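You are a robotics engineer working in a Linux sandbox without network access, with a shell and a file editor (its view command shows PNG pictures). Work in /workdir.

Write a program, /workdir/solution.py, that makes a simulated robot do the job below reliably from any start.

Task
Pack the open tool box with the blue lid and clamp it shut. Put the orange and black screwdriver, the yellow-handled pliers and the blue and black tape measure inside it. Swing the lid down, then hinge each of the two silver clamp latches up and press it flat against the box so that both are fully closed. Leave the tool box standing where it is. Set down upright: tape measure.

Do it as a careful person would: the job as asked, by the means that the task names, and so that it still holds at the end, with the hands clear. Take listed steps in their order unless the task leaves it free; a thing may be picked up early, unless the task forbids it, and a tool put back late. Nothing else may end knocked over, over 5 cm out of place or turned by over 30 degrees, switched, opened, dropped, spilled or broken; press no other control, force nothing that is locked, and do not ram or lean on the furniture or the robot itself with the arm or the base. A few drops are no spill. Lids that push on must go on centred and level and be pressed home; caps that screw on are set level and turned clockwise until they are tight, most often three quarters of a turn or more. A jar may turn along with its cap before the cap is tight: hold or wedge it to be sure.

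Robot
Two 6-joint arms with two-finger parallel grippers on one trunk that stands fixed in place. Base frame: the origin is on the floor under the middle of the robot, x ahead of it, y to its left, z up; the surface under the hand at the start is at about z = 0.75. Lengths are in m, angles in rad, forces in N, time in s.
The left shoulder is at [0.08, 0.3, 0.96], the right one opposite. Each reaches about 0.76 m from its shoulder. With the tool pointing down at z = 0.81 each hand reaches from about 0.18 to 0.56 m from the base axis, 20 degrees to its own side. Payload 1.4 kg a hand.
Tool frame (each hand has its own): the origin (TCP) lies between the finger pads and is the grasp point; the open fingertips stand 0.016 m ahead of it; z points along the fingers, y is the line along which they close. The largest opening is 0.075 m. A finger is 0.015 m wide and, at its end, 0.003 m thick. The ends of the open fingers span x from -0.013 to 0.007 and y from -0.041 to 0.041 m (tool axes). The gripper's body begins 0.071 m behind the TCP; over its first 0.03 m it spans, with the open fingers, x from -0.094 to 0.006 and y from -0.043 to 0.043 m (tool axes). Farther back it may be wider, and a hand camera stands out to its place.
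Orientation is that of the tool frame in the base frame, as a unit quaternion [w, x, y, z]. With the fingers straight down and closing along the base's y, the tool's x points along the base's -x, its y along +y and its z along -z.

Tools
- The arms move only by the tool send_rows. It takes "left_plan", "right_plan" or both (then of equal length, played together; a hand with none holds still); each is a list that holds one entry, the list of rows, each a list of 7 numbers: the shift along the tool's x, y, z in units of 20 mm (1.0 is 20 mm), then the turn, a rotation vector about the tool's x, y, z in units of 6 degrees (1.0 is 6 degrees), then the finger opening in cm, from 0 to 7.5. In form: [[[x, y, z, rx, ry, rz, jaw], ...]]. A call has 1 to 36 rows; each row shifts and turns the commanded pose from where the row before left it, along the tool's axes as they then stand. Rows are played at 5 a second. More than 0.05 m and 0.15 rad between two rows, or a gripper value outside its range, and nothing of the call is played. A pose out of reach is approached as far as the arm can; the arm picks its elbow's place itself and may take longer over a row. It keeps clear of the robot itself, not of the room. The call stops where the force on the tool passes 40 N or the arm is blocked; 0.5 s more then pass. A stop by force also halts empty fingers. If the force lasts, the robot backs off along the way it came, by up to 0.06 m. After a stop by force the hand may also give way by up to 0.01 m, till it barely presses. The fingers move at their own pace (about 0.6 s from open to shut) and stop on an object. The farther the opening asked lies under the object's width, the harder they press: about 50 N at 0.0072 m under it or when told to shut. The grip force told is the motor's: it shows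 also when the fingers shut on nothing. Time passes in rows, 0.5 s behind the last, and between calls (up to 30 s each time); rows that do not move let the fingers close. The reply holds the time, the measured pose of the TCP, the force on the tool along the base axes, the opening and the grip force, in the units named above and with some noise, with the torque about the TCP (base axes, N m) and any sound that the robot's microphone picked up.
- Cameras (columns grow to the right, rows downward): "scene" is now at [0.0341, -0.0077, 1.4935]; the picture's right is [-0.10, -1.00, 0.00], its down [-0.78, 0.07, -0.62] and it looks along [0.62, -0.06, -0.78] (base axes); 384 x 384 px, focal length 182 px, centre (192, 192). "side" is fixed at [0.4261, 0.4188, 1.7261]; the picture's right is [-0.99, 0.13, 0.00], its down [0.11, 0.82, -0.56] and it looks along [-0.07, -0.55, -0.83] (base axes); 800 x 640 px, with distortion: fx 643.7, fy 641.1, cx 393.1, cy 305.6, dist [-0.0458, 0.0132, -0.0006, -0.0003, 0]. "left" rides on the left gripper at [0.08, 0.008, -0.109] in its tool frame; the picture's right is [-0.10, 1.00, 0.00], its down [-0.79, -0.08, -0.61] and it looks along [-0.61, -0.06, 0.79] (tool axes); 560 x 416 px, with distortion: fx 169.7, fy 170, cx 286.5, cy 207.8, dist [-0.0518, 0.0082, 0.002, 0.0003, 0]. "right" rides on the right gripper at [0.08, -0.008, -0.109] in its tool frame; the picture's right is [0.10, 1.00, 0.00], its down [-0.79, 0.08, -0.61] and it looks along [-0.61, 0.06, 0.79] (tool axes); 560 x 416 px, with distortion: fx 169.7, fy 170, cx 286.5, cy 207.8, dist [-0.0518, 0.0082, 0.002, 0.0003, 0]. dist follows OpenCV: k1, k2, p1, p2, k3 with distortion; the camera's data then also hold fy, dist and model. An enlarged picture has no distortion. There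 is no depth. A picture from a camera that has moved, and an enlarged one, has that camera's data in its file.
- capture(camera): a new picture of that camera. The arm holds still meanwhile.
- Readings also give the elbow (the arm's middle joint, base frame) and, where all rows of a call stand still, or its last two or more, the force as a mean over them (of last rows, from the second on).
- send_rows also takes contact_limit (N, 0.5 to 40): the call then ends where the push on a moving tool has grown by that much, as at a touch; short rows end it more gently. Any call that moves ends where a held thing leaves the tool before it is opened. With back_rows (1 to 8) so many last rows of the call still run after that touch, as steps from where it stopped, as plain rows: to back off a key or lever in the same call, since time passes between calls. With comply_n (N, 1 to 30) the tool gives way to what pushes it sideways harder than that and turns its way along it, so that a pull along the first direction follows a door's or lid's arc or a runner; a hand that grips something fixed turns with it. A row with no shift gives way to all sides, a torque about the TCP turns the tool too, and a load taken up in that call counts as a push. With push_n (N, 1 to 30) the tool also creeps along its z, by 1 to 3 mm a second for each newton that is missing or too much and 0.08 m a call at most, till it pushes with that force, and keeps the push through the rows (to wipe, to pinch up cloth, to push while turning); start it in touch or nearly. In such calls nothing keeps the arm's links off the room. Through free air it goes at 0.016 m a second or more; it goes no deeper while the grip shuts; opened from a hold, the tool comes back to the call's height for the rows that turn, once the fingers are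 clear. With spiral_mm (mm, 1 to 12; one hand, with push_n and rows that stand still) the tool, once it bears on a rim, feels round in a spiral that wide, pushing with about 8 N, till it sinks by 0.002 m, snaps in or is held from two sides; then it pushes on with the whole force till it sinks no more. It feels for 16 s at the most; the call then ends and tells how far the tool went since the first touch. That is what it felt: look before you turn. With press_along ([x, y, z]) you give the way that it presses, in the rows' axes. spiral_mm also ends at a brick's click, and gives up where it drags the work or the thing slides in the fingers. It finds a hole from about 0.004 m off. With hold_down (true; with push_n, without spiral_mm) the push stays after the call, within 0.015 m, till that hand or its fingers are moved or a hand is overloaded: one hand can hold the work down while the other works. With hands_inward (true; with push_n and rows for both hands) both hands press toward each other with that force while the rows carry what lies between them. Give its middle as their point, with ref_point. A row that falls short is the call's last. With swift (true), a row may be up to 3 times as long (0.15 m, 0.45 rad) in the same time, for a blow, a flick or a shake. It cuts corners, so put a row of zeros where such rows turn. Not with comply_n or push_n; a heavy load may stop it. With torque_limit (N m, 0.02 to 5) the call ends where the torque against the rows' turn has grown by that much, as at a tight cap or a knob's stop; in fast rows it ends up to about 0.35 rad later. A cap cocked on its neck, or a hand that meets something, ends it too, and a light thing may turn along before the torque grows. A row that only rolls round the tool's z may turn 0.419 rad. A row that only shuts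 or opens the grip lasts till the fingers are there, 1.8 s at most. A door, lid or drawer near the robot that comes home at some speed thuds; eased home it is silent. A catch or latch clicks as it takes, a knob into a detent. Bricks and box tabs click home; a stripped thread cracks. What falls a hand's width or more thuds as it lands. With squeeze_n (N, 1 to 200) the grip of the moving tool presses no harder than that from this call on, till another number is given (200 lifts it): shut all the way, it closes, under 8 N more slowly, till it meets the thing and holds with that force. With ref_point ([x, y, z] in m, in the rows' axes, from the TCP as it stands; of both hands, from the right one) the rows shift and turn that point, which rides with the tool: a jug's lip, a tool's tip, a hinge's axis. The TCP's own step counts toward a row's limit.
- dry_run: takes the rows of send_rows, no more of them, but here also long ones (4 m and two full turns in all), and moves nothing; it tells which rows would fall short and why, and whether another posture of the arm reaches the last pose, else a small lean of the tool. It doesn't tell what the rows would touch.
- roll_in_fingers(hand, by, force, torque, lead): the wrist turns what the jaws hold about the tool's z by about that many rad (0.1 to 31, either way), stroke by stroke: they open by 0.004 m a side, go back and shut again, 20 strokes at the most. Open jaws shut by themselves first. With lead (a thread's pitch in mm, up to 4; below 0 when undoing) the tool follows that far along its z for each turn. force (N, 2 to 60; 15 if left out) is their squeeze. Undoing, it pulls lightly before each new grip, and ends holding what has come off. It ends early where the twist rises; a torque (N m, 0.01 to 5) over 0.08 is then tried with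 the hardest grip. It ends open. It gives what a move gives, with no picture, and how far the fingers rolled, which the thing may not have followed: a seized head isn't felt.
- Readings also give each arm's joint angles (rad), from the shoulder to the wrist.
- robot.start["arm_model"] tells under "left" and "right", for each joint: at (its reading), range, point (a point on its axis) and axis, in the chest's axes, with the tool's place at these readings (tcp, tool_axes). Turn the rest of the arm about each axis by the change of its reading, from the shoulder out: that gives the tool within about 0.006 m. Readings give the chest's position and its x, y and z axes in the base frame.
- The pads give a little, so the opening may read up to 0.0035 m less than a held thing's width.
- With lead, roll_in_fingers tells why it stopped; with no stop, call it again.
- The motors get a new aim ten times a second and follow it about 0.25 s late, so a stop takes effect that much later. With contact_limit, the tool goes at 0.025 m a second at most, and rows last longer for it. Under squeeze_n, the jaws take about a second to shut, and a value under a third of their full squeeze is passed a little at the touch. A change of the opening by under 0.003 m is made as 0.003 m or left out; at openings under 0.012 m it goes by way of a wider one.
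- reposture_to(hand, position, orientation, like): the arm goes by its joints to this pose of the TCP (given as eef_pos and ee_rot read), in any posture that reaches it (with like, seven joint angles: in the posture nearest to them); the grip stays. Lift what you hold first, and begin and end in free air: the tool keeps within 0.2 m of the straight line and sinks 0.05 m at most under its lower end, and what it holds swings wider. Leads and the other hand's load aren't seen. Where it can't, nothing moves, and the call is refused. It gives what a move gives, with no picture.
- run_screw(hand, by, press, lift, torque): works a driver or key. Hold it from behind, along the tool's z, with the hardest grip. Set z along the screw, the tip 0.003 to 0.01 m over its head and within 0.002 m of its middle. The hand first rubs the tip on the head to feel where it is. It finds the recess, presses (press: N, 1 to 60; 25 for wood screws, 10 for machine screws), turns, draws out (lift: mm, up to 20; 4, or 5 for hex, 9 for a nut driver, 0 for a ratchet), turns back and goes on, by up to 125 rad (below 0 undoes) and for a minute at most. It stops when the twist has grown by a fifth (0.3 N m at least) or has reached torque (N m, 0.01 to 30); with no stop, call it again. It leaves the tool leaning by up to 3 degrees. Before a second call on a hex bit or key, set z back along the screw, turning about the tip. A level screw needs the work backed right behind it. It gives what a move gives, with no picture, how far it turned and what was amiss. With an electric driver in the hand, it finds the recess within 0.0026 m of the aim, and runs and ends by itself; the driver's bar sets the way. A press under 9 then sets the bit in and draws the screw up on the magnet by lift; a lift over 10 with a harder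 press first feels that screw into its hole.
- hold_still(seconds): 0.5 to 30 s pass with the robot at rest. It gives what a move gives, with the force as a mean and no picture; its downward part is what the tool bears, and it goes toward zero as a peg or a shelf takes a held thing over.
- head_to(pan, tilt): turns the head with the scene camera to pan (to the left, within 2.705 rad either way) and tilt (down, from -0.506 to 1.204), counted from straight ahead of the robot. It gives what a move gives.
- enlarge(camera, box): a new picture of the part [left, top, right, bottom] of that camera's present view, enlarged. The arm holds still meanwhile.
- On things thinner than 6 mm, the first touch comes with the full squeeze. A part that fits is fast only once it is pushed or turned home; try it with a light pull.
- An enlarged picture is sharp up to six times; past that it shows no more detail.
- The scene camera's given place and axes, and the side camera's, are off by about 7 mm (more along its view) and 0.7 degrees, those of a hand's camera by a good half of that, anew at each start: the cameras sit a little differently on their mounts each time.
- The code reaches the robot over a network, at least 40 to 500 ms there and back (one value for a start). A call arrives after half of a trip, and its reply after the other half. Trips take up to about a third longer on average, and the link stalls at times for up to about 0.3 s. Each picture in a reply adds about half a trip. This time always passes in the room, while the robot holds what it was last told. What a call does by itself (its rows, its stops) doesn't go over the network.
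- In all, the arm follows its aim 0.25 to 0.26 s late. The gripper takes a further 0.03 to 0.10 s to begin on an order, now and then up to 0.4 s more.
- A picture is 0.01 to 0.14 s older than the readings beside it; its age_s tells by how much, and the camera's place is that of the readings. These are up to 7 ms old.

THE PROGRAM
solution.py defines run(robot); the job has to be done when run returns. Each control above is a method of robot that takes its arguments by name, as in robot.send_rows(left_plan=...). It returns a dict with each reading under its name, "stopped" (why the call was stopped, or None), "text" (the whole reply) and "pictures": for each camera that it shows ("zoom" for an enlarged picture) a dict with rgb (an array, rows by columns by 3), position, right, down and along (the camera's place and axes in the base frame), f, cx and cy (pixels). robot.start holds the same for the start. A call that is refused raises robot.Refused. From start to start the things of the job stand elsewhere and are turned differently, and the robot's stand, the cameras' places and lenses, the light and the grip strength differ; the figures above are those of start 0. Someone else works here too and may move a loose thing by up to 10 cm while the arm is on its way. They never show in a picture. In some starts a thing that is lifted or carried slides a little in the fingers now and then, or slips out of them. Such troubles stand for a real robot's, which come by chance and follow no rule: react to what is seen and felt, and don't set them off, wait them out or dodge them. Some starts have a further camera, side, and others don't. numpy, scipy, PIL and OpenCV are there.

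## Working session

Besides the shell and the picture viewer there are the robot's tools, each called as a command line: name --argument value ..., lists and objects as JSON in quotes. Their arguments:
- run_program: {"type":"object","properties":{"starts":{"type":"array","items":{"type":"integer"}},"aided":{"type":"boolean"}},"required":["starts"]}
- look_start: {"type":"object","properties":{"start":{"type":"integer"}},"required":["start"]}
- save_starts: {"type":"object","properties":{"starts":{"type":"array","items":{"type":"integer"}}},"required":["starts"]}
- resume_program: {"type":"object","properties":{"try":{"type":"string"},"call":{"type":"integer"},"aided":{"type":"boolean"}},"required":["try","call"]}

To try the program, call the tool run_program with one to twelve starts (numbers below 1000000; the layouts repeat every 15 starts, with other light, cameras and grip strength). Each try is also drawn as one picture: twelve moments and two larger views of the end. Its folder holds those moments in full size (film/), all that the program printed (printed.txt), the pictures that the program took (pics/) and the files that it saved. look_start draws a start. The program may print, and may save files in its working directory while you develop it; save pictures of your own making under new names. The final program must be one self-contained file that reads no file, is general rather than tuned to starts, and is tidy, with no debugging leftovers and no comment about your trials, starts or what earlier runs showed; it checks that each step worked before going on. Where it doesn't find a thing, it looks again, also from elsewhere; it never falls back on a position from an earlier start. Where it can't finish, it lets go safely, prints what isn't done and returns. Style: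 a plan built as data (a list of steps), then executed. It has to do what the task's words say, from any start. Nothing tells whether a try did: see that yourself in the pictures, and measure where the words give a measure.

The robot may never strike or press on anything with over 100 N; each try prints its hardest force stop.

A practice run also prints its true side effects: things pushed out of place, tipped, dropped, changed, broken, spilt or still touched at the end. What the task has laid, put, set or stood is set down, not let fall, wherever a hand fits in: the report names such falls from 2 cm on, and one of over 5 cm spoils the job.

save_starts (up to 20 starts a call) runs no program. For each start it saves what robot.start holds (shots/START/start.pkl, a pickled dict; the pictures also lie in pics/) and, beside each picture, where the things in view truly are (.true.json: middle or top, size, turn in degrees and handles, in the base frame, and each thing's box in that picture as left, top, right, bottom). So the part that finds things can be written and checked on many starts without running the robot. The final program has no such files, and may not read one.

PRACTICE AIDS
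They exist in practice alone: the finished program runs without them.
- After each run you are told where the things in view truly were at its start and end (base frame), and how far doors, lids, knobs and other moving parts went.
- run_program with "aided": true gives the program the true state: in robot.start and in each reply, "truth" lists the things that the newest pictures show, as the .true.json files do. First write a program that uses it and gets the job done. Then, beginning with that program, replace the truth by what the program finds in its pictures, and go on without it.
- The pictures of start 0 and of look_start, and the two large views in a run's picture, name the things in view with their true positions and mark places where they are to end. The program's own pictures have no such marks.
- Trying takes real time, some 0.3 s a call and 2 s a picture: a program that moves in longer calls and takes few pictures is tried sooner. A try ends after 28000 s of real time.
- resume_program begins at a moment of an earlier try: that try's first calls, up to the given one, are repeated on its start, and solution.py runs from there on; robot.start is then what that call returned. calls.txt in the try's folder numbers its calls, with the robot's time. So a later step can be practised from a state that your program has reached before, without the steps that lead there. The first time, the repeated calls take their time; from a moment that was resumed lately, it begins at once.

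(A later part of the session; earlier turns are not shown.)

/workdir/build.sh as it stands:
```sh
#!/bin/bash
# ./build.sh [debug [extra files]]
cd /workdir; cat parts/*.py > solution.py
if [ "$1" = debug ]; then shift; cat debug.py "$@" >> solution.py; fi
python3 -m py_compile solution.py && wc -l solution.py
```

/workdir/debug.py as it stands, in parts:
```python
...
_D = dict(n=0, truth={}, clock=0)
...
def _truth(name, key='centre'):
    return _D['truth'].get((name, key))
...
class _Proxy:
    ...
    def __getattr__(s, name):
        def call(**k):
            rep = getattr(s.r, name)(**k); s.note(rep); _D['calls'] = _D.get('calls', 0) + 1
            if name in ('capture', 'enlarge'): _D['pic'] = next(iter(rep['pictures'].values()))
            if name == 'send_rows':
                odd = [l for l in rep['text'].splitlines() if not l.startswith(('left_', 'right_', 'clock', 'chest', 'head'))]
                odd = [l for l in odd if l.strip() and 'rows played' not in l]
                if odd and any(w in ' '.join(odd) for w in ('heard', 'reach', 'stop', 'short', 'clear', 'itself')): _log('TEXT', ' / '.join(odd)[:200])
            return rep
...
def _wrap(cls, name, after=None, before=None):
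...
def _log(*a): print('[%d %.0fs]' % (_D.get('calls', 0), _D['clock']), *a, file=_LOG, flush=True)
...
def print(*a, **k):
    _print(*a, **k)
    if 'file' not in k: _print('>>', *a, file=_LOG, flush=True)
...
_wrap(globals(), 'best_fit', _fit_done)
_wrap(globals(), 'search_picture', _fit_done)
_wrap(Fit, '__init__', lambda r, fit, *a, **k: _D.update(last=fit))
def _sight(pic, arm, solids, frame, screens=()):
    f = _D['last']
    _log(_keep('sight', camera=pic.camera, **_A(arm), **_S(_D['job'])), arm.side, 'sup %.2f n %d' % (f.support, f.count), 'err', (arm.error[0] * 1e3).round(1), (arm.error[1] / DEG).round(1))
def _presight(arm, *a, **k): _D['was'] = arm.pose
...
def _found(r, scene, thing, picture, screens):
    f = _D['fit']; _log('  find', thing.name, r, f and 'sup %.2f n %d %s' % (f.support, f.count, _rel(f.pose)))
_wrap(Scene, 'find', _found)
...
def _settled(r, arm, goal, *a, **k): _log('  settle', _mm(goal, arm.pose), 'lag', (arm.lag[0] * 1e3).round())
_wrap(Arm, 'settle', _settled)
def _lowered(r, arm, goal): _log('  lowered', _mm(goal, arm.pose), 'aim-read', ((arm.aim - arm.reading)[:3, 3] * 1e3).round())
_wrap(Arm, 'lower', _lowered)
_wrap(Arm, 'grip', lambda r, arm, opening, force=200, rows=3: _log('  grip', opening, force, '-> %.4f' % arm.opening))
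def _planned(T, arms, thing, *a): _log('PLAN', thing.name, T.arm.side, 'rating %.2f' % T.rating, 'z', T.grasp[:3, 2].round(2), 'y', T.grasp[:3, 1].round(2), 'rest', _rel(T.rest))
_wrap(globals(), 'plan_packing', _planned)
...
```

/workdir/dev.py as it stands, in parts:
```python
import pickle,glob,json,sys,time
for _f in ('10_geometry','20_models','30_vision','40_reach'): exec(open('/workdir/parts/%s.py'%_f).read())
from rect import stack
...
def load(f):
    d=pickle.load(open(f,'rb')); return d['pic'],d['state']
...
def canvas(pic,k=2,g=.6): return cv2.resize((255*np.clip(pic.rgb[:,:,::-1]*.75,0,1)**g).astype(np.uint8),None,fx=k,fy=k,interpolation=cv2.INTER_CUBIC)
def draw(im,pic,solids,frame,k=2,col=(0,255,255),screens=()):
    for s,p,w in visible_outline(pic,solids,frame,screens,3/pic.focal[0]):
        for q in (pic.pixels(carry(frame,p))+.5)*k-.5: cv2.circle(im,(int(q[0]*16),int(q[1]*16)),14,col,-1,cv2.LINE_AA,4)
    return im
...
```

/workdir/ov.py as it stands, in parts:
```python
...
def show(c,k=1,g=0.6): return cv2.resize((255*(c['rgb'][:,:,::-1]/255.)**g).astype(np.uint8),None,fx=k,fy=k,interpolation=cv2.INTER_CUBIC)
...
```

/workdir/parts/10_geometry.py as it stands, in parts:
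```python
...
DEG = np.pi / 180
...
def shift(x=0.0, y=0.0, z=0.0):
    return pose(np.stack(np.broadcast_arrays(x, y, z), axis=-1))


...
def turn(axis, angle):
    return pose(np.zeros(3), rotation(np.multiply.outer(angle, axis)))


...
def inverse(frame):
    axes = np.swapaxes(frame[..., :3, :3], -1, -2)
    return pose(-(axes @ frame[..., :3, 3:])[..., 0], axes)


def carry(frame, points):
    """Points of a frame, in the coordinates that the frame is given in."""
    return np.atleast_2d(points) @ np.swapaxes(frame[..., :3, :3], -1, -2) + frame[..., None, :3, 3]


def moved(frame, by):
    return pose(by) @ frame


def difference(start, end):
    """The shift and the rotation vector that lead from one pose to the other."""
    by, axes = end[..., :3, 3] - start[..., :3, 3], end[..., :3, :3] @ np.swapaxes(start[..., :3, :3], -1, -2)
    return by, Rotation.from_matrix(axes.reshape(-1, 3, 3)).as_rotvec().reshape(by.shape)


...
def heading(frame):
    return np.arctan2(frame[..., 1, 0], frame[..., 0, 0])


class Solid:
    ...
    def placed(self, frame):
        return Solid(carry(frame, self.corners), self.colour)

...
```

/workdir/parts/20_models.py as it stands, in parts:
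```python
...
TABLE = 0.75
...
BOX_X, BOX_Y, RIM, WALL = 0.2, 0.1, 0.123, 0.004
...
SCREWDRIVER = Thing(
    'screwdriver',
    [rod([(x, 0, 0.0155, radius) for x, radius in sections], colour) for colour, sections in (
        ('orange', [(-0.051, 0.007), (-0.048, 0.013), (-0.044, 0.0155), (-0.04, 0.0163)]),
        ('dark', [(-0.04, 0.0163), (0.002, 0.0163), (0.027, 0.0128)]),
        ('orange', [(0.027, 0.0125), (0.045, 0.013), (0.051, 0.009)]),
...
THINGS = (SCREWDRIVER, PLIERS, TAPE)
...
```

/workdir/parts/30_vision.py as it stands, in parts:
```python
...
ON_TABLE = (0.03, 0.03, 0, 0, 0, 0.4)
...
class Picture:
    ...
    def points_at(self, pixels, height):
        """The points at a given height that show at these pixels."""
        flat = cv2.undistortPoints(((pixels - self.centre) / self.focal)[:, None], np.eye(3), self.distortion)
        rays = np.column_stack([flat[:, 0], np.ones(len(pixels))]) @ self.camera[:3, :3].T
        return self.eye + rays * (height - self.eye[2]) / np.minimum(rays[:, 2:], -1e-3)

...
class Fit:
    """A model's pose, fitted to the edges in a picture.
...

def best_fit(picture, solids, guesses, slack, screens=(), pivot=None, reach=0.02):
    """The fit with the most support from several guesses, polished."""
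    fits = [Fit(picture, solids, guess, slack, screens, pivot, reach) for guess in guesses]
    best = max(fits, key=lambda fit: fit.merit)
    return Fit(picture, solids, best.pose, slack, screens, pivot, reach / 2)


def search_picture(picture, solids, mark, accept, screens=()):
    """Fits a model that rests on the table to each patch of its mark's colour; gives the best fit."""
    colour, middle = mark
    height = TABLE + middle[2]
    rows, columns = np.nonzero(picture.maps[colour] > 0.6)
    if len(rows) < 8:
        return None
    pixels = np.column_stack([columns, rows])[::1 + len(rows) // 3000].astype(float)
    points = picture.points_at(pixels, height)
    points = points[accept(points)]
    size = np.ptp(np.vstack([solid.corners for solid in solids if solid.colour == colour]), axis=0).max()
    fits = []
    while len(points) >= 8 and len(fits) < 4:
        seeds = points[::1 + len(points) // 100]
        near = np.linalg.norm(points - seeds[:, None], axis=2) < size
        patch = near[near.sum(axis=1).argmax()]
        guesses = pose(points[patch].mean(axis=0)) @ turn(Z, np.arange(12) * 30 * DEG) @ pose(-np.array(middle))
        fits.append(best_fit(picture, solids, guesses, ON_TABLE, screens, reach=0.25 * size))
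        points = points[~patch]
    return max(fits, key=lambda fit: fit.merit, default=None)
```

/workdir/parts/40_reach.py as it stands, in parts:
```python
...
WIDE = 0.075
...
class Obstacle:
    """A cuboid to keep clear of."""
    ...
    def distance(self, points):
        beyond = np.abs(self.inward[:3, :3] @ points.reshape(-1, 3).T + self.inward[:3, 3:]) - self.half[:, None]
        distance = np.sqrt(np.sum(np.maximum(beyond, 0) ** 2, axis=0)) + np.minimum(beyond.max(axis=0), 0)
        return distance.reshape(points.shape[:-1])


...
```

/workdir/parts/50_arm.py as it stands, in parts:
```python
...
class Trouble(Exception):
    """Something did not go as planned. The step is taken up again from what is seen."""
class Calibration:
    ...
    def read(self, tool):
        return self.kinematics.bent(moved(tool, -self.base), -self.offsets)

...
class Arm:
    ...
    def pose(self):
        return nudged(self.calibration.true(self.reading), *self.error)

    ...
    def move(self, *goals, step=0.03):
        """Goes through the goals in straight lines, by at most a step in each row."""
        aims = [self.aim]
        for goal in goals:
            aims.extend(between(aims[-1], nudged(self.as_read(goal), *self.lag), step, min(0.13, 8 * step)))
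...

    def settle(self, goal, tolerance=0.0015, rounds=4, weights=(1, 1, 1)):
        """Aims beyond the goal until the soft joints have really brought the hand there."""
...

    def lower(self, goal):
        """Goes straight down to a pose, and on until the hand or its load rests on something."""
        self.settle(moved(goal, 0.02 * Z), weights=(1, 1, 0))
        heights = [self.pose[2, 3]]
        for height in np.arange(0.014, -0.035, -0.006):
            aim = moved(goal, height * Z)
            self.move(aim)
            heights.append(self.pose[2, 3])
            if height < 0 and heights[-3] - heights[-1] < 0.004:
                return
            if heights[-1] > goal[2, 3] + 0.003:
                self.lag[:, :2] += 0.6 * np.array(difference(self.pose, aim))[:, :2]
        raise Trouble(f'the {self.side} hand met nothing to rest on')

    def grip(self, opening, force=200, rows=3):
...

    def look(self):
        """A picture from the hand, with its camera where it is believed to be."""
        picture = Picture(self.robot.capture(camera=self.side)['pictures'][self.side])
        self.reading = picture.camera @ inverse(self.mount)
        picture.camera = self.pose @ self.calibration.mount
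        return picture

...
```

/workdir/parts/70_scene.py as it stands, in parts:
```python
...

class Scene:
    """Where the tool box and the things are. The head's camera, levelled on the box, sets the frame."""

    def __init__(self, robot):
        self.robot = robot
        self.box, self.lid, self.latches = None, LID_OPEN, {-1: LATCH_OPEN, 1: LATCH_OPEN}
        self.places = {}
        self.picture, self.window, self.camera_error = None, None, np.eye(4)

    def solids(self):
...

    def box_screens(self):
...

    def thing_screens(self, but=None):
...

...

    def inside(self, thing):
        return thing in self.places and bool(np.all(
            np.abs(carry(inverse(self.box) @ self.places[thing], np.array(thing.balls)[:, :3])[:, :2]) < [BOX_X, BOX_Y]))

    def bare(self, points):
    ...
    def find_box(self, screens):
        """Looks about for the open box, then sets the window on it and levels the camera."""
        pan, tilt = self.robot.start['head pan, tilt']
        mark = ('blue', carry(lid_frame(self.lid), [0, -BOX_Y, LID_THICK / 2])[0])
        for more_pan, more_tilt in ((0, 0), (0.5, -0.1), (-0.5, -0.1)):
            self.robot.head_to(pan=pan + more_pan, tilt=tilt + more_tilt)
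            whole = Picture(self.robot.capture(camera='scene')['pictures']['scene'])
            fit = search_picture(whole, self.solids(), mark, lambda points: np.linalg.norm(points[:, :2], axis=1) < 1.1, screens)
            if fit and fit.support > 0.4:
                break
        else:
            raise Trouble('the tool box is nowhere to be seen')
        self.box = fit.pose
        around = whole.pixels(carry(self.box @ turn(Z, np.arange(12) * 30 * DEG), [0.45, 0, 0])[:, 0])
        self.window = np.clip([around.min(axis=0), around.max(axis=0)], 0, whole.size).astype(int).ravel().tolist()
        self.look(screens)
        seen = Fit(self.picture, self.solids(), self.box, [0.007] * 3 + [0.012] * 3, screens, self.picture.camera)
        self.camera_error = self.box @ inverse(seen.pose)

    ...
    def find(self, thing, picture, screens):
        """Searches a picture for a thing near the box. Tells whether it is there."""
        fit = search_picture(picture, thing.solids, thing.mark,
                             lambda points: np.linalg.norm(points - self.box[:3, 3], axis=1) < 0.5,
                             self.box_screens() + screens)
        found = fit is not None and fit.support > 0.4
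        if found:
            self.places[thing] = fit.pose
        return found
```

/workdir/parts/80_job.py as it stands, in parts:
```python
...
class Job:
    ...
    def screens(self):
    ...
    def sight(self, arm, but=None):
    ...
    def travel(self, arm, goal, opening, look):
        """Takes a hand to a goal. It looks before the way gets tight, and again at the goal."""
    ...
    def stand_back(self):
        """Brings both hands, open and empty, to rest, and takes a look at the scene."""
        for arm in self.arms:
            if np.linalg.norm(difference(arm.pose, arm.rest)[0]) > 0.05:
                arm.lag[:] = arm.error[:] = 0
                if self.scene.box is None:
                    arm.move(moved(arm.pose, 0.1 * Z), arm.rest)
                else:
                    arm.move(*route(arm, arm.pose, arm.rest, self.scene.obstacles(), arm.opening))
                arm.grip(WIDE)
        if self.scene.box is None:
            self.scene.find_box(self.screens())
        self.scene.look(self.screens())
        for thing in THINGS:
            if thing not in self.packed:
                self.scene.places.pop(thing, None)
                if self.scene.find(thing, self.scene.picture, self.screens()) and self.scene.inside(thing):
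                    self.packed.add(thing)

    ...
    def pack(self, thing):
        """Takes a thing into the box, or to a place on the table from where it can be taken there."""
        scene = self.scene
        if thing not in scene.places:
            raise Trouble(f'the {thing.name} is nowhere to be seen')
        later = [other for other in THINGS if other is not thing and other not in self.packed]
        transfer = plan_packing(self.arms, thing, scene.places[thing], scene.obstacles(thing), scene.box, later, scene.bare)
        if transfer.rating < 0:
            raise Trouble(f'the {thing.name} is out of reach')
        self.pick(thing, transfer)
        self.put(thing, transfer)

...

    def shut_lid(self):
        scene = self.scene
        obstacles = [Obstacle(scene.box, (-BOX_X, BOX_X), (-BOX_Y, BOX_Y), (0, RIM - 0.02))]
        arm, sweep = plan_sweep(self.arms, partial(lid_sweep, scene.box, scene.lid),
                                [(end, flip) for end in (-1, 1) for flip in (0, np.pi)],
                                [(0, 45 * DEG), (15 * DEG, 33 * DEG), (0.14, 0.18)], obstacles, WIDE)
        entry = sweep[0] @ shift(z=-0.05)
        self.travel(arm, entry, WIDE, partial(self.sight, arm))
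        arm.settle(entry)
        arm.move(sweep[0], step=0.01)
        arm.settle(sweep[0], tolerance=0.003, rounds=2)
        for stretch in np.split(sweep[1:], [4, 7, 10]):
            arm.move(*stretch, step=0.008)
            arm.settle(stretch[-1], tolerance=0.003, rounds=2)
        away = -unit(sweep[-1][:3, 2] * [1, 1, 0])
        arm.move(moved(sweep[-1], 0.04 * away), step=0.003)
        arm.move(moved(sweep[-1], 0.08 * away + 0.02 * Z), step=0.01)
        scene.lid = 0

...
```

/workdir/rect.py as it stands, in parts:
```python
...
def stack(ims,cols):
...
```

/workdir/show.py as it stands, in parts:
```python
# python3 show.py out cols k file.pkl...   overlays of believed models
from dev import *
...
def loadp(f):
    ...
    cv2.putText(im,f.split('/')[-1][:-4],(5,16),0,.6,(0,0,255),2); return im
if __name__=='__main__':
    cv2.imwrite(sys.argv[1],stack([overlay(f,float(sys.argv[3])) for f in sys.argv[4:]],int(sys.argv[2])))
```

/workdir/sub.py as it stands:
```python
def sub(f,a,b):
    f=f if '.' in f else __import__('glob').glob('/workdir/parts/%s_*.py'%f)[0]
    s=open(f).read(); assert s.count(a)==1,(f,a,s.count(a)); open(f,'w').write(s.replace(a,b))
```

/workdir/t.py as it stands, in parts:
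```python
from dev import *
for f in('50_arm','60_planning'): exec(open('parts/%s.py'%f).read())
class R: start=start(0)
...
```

View /workdir/v/a.png

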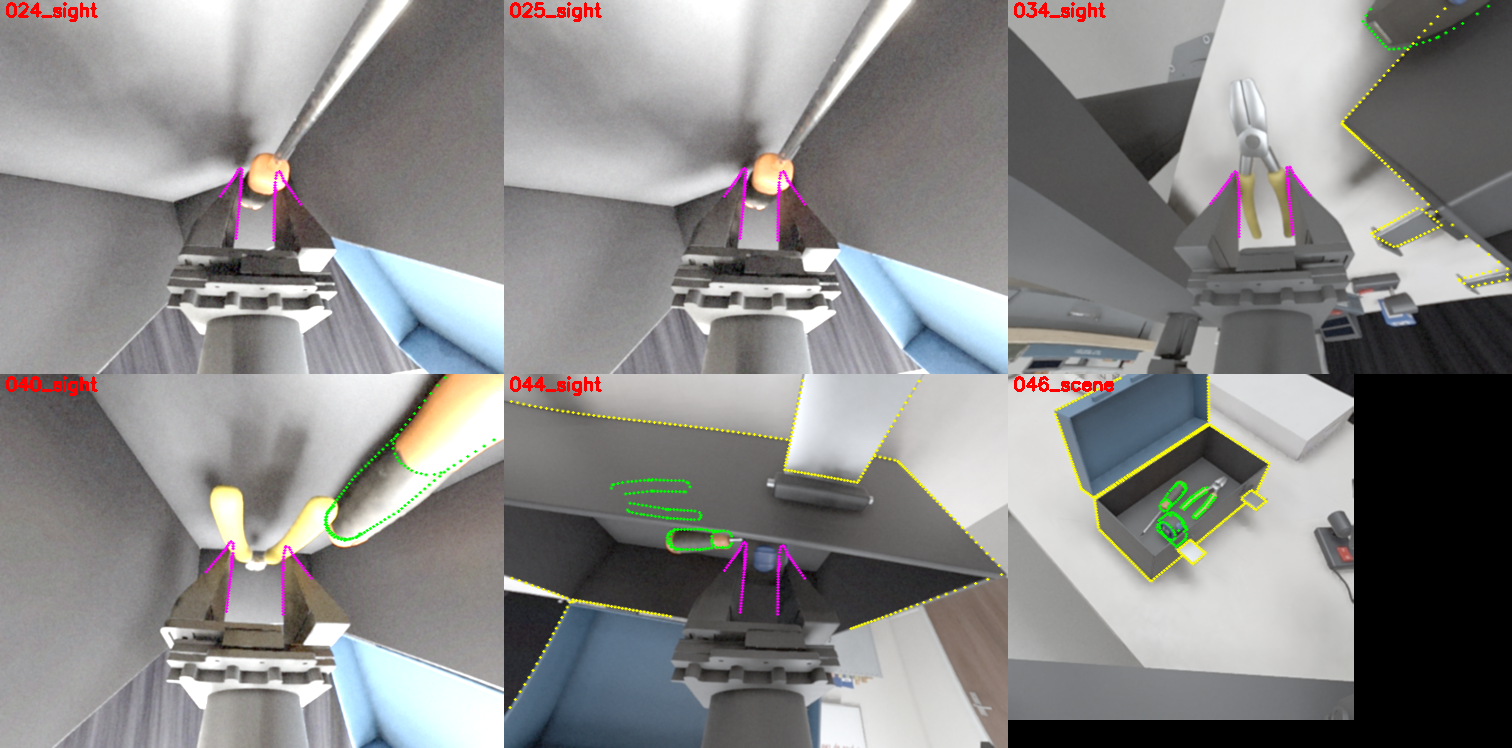

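```bash
cd /workdir; python3 - <<'E'
from sub import sub
sub('30','''def search_picture(picture, solids, mark, accept, screens=()):
    """Fits a model that rests on the table to each patch of its mark's colour; gives the best fit."""
    colour, middle = mark
    height = TABLE + middle[2]
    rows, columns = np.nonzero(picture.maps[colour] > 0.6)
    if len(rows) < 8:
        return None
    pixels = np.column_stack([columns, rows])[::1 + len(rows) // 3000].astype(float)
    points = picture.points_at(pixels, height)
    points = points[accept(points)]
    size = np.ptp(np.vstack([solid.corners for solid in solids if solid.colour == colour]), axis=0).max()
    fits = []
''','''def search_picture(picture, solids, mark, ground, allowed, screens):
    """Fits of a model that rests on the ground, one for each patch of its mark's colour.

    allowed(points) tells where the model's parts may lie.
    """
    colour, middle = mark
    rows, columns = np.nonzero(picture.maps[colour] > 0.6)
    if len(rows) < 8:
        return []
    pixels = np.column_stack([columns, rows])[::1 + len(rows) // 3000].astype(float)
    points = picture.points_at(pixels, ground + middle[2])
    points = points[allowed(points)]
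    size = np.ptp(np.vstack([solid.corners for solid in solids if solid.colour == colour]), axis=0).max()
    parts = np.array([solid.corners.mean(axis=0) for solid in solids])
    fits = []
''')
sub('30','''        fits.append(best_fit(picture, solids, guesses, ON_TABLE, screens, reach=0.25 * size))
        points = points[~patch]
    return max(fits, key=lambda fit: fit.merit, default=None)
''','''        guesses = guesses[allowed(carry(guesses, parts)).all(axis=1)]
        if len(guesses):
            fits.append(best_fit(picture, solids, guesses, ON_TABLE, screens, reach=0.25 * size))
        points = points[~patch]
    return fits
''')
sub('30','''def best_fit(picture''','''def best_of(fits, least=0.0):
    """The fit of most merit among those with a least support, if there is one."""
    return max((fit for fit in fits if fit.support >= least), key=lambda fit: fit.merit, default=None)


def best_fit(picture''')
sub('30','''    fits = [Fit(picture, solids, guess, slack, screens, pivot, reach) for guess in guesses]
    best = max(fits, key=lambda fit: fit.merit)
''','''    best = best_of(Fit(picture, solids, guess, slack, screens, pivot, reach) for guess in guesses)
''')
sub('70','''    def inside(self, thing):
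        return thing in self.places and bool(np.all(
            np.abs(carry(inverse(self.box) @ self.places[thing], np.array(thing.balls)[:, :3])[:, :2]) < [BOX_X, BOX_Y]))
''','''    def beyond_walls(self, points):
        """How far points lie outside the box, as seen from above."""
        return Obstacle(self.box, (-BOX_X, BOX_X), (-BOX_Y, BOX_Y), (-1, 1)).distance(points)

    def inside(self, thing):
        return thing in self.places and self.beyond_walls(self.places[thing][:3, 3]) < 0
''')
sub('70','''            fit = search_picture(whole, self.solids(), mark, lambda points: np.linalg.norm(points[:, :2], axis=1) < 1.1, screens)
            if fit and fit.support > 0.4:
''','''            fit = best_of(search_picture(whole, self.solids(), mark, TABLE, within_reach, screens), least=0.4)
            if fit:
''')
sub('70','''class Scene:''','''def within_reach(points):
    return np.linalg.norm(points[..., :2], axis=-1) < 1.1


class Scene:''')
sub('70','''        """Searches a picture for a thing near the box. Tells whether it is there."""
        fit = search_picture(picture, thing.solids, thing.mark,
                             lambda points: np.linalg.norm(points - self.box[:3, 3], axis=1) < 0.5,
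                             self.box_screens() + screens)
        found = fit is not None and fit.support > 0.4
        if found:
            self.places[thing] = fit.pose
        return found
''','''        """Searches a picture for a thing in the box or around it. Tells whether it is there."""
        grounds = ((TABLE + WALL, lambda points: self.beyond_walls(points) < 0),
                   (TABLE, lambda points: np.abs(self.beyond_walls(points) - 0.16) < 0.17))
        fit = best_of((fit for ground, allowed in grounds for fit in search_picture(
            picture, thing.solids, thing.mark, ground, allowed, self.box_screens() + screens)), least=0.4)
        if fit:
            self.places[thing] = fit.pose
        return fit is not None
''')
s=open('parts/80_job.py').read()
a=s.index("        self.pick(thing, transfer)"); b=s.index("    def shut_lid")
s=s[:a]+'''        origin = self.pick(thing, transfer)
        try:
            self.put(thing, transfer, transfer.release)
        except Trouble:
            if transfer.arm.holds(thing):
                self.put(thing, transfer, origin)
            raise

    def pick(self, thing, transfer):
        """Grips a thing and lifts it a little. Gives the pose at which the hand could set it down again."""
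        arm, places = transfer.arm, self.scene.places
        planned = places[thing]

        def look():
            picture = self.sight(arm)
            guesses = moved(places[thing], 0.012 * np.array([0 * X, X, -X, Y, -Y]))
            fit = best_fit(picture, thing.solids, guesses, ON_TABLE, arm.screens() + self.scene.box_screens(), reach=0.012)
            by, spin = difference(planned, fit.pose)
            if fit.support < 0.35 or np.linalg.norm(by) > 0.03 or np.linalg.norm(spin) > 15 * DEG:
                raise Trouble(f'the {thing.name} is not where it was')
            places[thing] = fit.pose

        arm.jaw = thing.opening
        self.travel(arm, moved(planned @ transfer.grasp, 0.045 * Z), thing.opening, look)
        place = places.pop(thing)
        grasp = place @ transfer.grasp
        if thing.upright:
            arm.settle(moved(grasp, 0.04 * Z))
            arm.move(grasp, step=0.008)
            arm.settle(grasp)
        else:
            arm.lower(grasp)
        arm.grip(0, rows=5)
        if not arm.holds(thing):
            arm.let_go(thing.opening)
            raise Trouble(f'the fingers missed the {thing.name}')
        balls = np.array(thing.balls)
        arm.load = np.column_stack([carry(inverse(transfer.held), balls[:, :3]), balls[:, 3]])
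        arm.move(moved(grasp, 0.03 * Z), step=0.008)
        return place @ transfer.held if thing.upright else grasp

    def put(self, thing, transfer, release):
        arm = transfer.arm

        def look():
            held = [solid.placed(arm.pose @ inverse(transfer.held)) for solid in thing.solids]
            arm.sight(self.scene.solids(), self.scene.box, self.scene.thing_screens() + held)
            if not arm.holds(thing):
                raise Trouble(f'the {thing.name} has slipped out of the fingers')

        self.travel(arm, moved(release, 0.03 * Z), thing.width, look)
        arm.lower(release)
        if arm.pose[2, 3] > release[2, 3] + 0.015:
            raise Trouble(f'the {thing.name} does not get down to its place')
        self.scene.places[thing] = arm.pose @ inverse(transfer.held)
        arm.let_go(thing.width + 0.018)

'''+s[b:]
open('parts/80_job.py','w').write(s)
sub('80','''        for arm in self.arms:
            if np.linalg.norm(difference''','''        for arm in self.arms:
            if len(arm.load):
                arm.put_down()
            if np.linalg.norm(difference''')
sub('50','''    def look(self):''','''    def holds(self, thing):
        return self.jaw == 0 and abs(self.opening - thing.width) < 0.008

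    def let_go(self, opening):
        self.load = np.zeros((0, 4))
        self.grip(opening, rows=4)
        self.move(moved(self.pose, 0.045 * Z), step=0.01)

    def put_down(self):
        """Sets what is still in the fingers down on whatever lies below."""
        self.grip(0, rows=4)
        if self.opening > 0.005:
            height = (carry(self.pose, self.load[:, :3])[:, 2] - self.load[:, 3]).min() - TABLE
            self.lower(moved(self.pose, -height * Z), above=height)
        self.let_go(min(self.opening + 0.018, WIDE))

    def look(self):''')
sub('50','''    def lower(self, goal):
        """Goes straight down to a pose, and on until the hand or its load rests on something."""
        self.settle(moved(goal, 0.02 * Z), weights=(1, 1, 0))
        heights = [self.pose[2, 3]]
        for height in np.arange(0.014, -0.035, -0.006):
            aim = moved(goal, height * Z)
            self.move(aim)
            heights.append(self.pose[2, 3])
            if height < 0 and heights[-3] - heights[-1] < 0.004:
                return
''','''    def lower(self, goal, above=0.02):
        """Goes straight down toward a pose, and on, until the hand or its load rests on something."""
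        self.settle(moved(goal, above * Z), weights=(1, 1, 0))
        heights = [self.pose[2, 3]]
        for height in np.arange(above - 0.006, -0.035, -0.006):
            aim = moved(goal, height * Z)
            self.move(aim)
            heights.append(self.pose[2, 3])
            if len(heights) > 4 and heights[-3] - heights[-1] < 0.004:
                return
''')
sub('debug.py',"_wrap(globals(), 'search_picture', _fit_done)","_wrap(globals(), 'best_of', lambda r, *a, **k: _D.update(best=r))")
sub('debug.py',"f = _D['fit']; _log('  find'","f = _D['best']; _log('  find'")
sub('debug.py',"def _lowered(r, arm, goal):","def _lowered(r, arm, goal, **k):")
sub('debug.py',"'err', (arm.error[0] * 1e3).round(1), (arm.error[1] / DEG).round(1))","'err', (arm.error[0] * 1e3).round(1), (arm.error[1] / DEG).round(1), _inhand(arm))")
sub('debug.py',"def _sight(pic","""def _inhand(arm):
    if not len(arm.load): return ''
    th, T = _D['thing'], _D['T']; t = _truth({'screwdriver': 'cross screwdriver'}.get(th.name, th.name))
    if not t: return ''
    exp = arm.pose @ inverse(T.held); mid = {'screwdriver': (.056, 0, .0155), 'pliers': (0, 0, .008), 'tape measure': (0, 0, .033)}[th.name]
    return 'INHAND off %s tilt %.0f vs %.0f yaw %.0f vs %.0f' % (((carry(inverse(exp), t['centre'])[0] - mid) * 1e3).round(), t['tilt'], np.arccos(exp[2, 2].clip(-1, 1)) / DEG, t['yaw'], heading(exp) / DEG)
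def _sight(pic""")
sub('debug.py',"def _planned(T, arms, thing, *a): _log(","def _planned(T, arms, thing, *a): _D.update(T=T, thing=thing); _log(")
sub('debug.py',"_wrap(Arm, 'settle', _settled)","#_wrap(Arm, 'settle', _settled)")
sub('debug.py',"_log('TEXT', ' / '.join(odd)[:200])","_log('TEXT', ' / '.join(l for l in odd if 'joints allow' not in l)[:200])")
E
./build.sh debug; python3 - <<'E'
exec(open('/workdir/show.py').read().split("if __name__")[0].replace("# python3","#"))
for f in('50_arm','60_planning','70_scene'): exec(open('/workdir/parts/%s.py'%f).read())
for f in ['026','031','046']:
    d,p=loadp('/workdir/runs/018_start1/%s_scene.pkl'%f)
    sc=Scene(None); sc.box=d['box']
    for th in THINGS:
        t0=time.time(); r=sc.find(th,p,[]); l=inverse(sc.box)@sc.places[th]
        print(f,th.name,r,(l[:3,3]*1e3).round(),round(heading(l)/DEG),sc.inside(th),'%.1fs'%(time.time()-t0))
E
```

```text
1422 solution.py
026 screwdriver True [113.  48.   4.] 1 True 0.3s
026 pliers True [-231.  195.    0.] -89 False 0.3s
026 tape measure True [-230.   -1.    0.] -90 False 0.7s
031 screwdriver True [10. 38.  4.] -168 True 0.3s
031 pliers True [-231.  195.    0.] -89 False 0.3s
031 tape measure True [-230.   -1.    0.] -89 False 0.5s
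046 screwdriver True [10. 38.  4.] -168 True 0.3s
046 pliers True [ 93. -16.   4.] 5 True 0.3s
046 tape measure True [-75. -31.   4.] -82 True 0.4s
```

```bash
cd /workdir; cat > t5.py <<'E'
exec(open('/workdir/show.py').read().split("if __name__")[0].replace("# python3","#"))
for f in('50_arm','60_planning','70_scene'): exec(open('/workdir/parts/%s.py'%f).read())
ims=[]
for f,x,y,a in [('026',.11,.05,178),('031',.013,.04,-168),('021',-.231,-.151,-90)]:
    d,p=loadp('/workdir/runs/018_start1/%s_scene.pkl'%f)
    sc=Scene(None); sc.box=d['box']
    for fl in (0,180,None):
        im=canvas(p,5,.5)
        g=sc.box@shift(x,y,.004*(x>0))@turn(Z,(a+(fl or 0))*DEG)
        fit=Fit(p,SCREWDRIVER.solids,g,ON_TABLE,sc.box_screens(),reach=.015)
        if fl is not None: draw(im,p,SCREWDRIVER.solids,fit.pose,5); print(f,fl,fit.support,fit.count,fit.merit)
        c=(p.pixels(g[:3,3])*5).astype(int); ims.append(im[c[1]-200:c[1]+200,c[0]-200:c[0]+200])
print(p.size,p.focal)
cv2.imwrite('v/a.png',stack(ims,3))
E
python3 t5.py
```

```text
026 0 0.6 45 4.024922359499621
026 180 0.6041666666666666 48 4.185789451624786
031 0 0.7045454545454546 44 4.673425840955336
031 180 0.5769230769230769 52 4.160251471689218
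021 0 0.8481012658227848 79 7.5380889362043595
021 180 0.5657894736842105 76 4.932438278217078
[384 384] [376.3 376.3]
```

View /workdir/v/a.png

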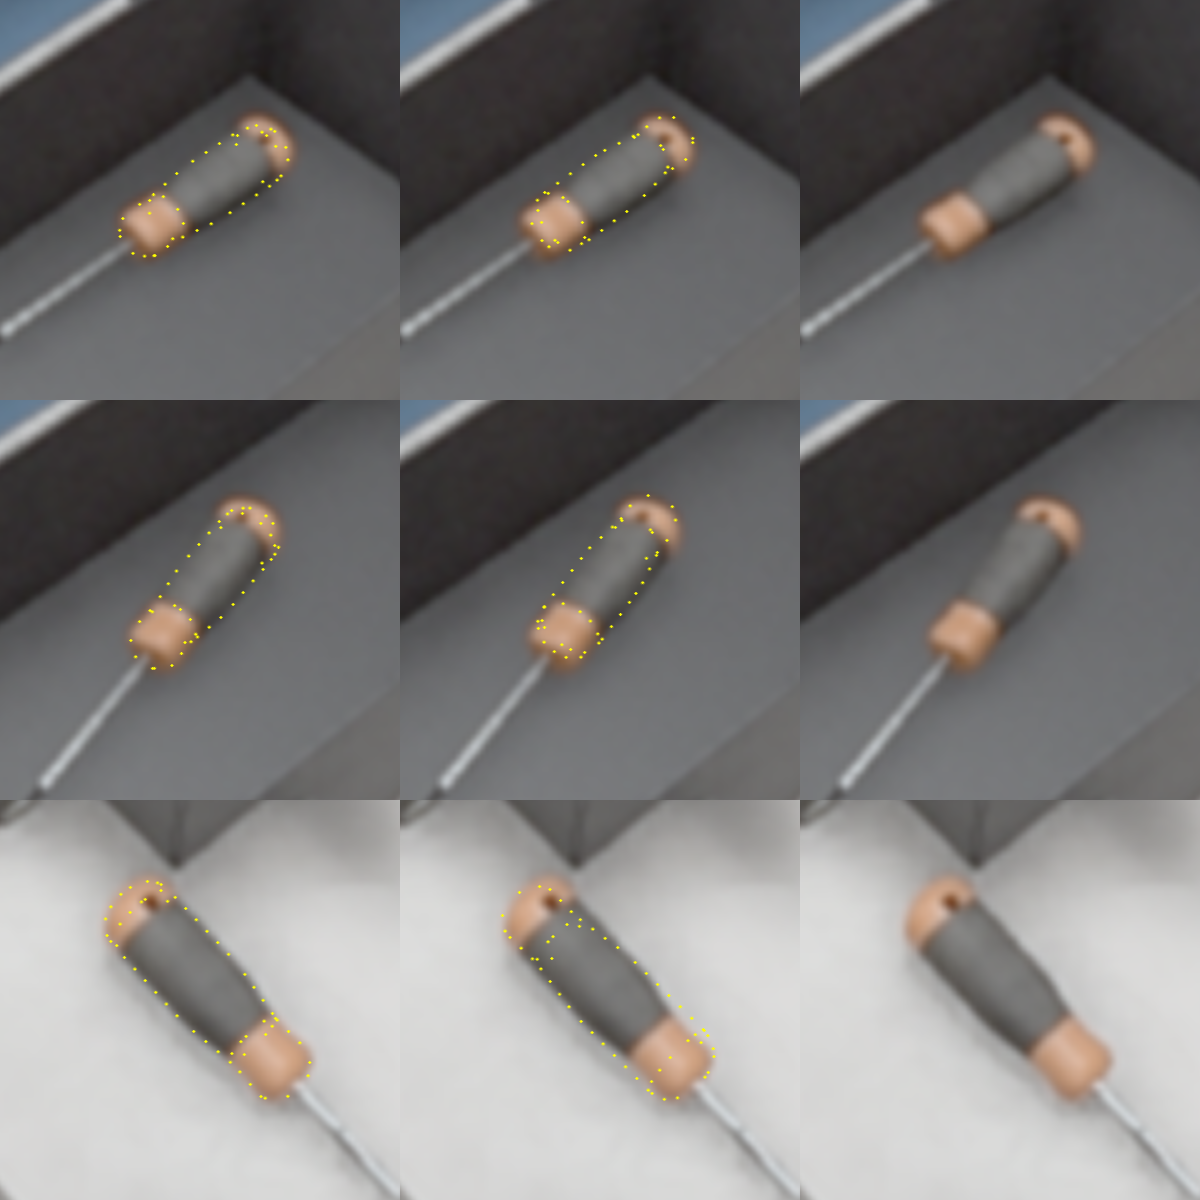

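```bash
cd /workdir; python3 - <<'E'
from sub import sub
sub('20',"(None, [(0.051, 0.003), (0.152, 0.003)])","('light', [(0.051, 0.003), (0.152, 0.003)])")
sub('20',"[(-0.051, 0.007), (-0.048, 0.013), (-0.044, 0.0155), (-0.04, 0.0163)]","[(-0.055, 0.007), (-0.051, 0.013), (-0.045, 0.016), (-0.038, 0.0163)]")
sub('20',"[(-0.04, 0.0163), (0.002","[(-0.038, 0.0163), (0.002")
sub('40',"""if (solid.colour is None) == plain] for plain in (False, True)]""","""if (solid.colour in (None, 'light')) == steel] for steel in (False, True)]""")
sub('30','''        guesses = guesses[allowed(carry(guesses, parts)).all(axis=1)]
        if len(guesses):
            fits.append(best_fit(picture, solids, guesses, ON_TABLE, screens, reach=0.25 * size))
''','''        tries = [Fit(picture, solids, guess, ON_TABLE, screens, reach=size / 4) for guess in guesses]
        best = best_of(fit for fit in tries if allowed(carry(fit.pose, parts)).all())
        if best:
            fits.append(Fit(picture, solids, best.pose, ON_TABLE, screens, reach=size / 8))
''')
E
python3 t5.py; ./build.sh debug
```

```text
026 0 0.5180722891566265 83 4.719863179556685
026 180 0.46774193548387094 62 3.6830036830055244
031 0 0.7241379310344828 87 6.7543089694781075
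031 180 0.3253012048192771 83 2.9636350197216395
021 0 0.8210526315789474 95 8.002631146264202
021 180 0.48739495798319327 119 5.316851282763625
[384 384] [376.3 376.3]
1423 solution.py
```

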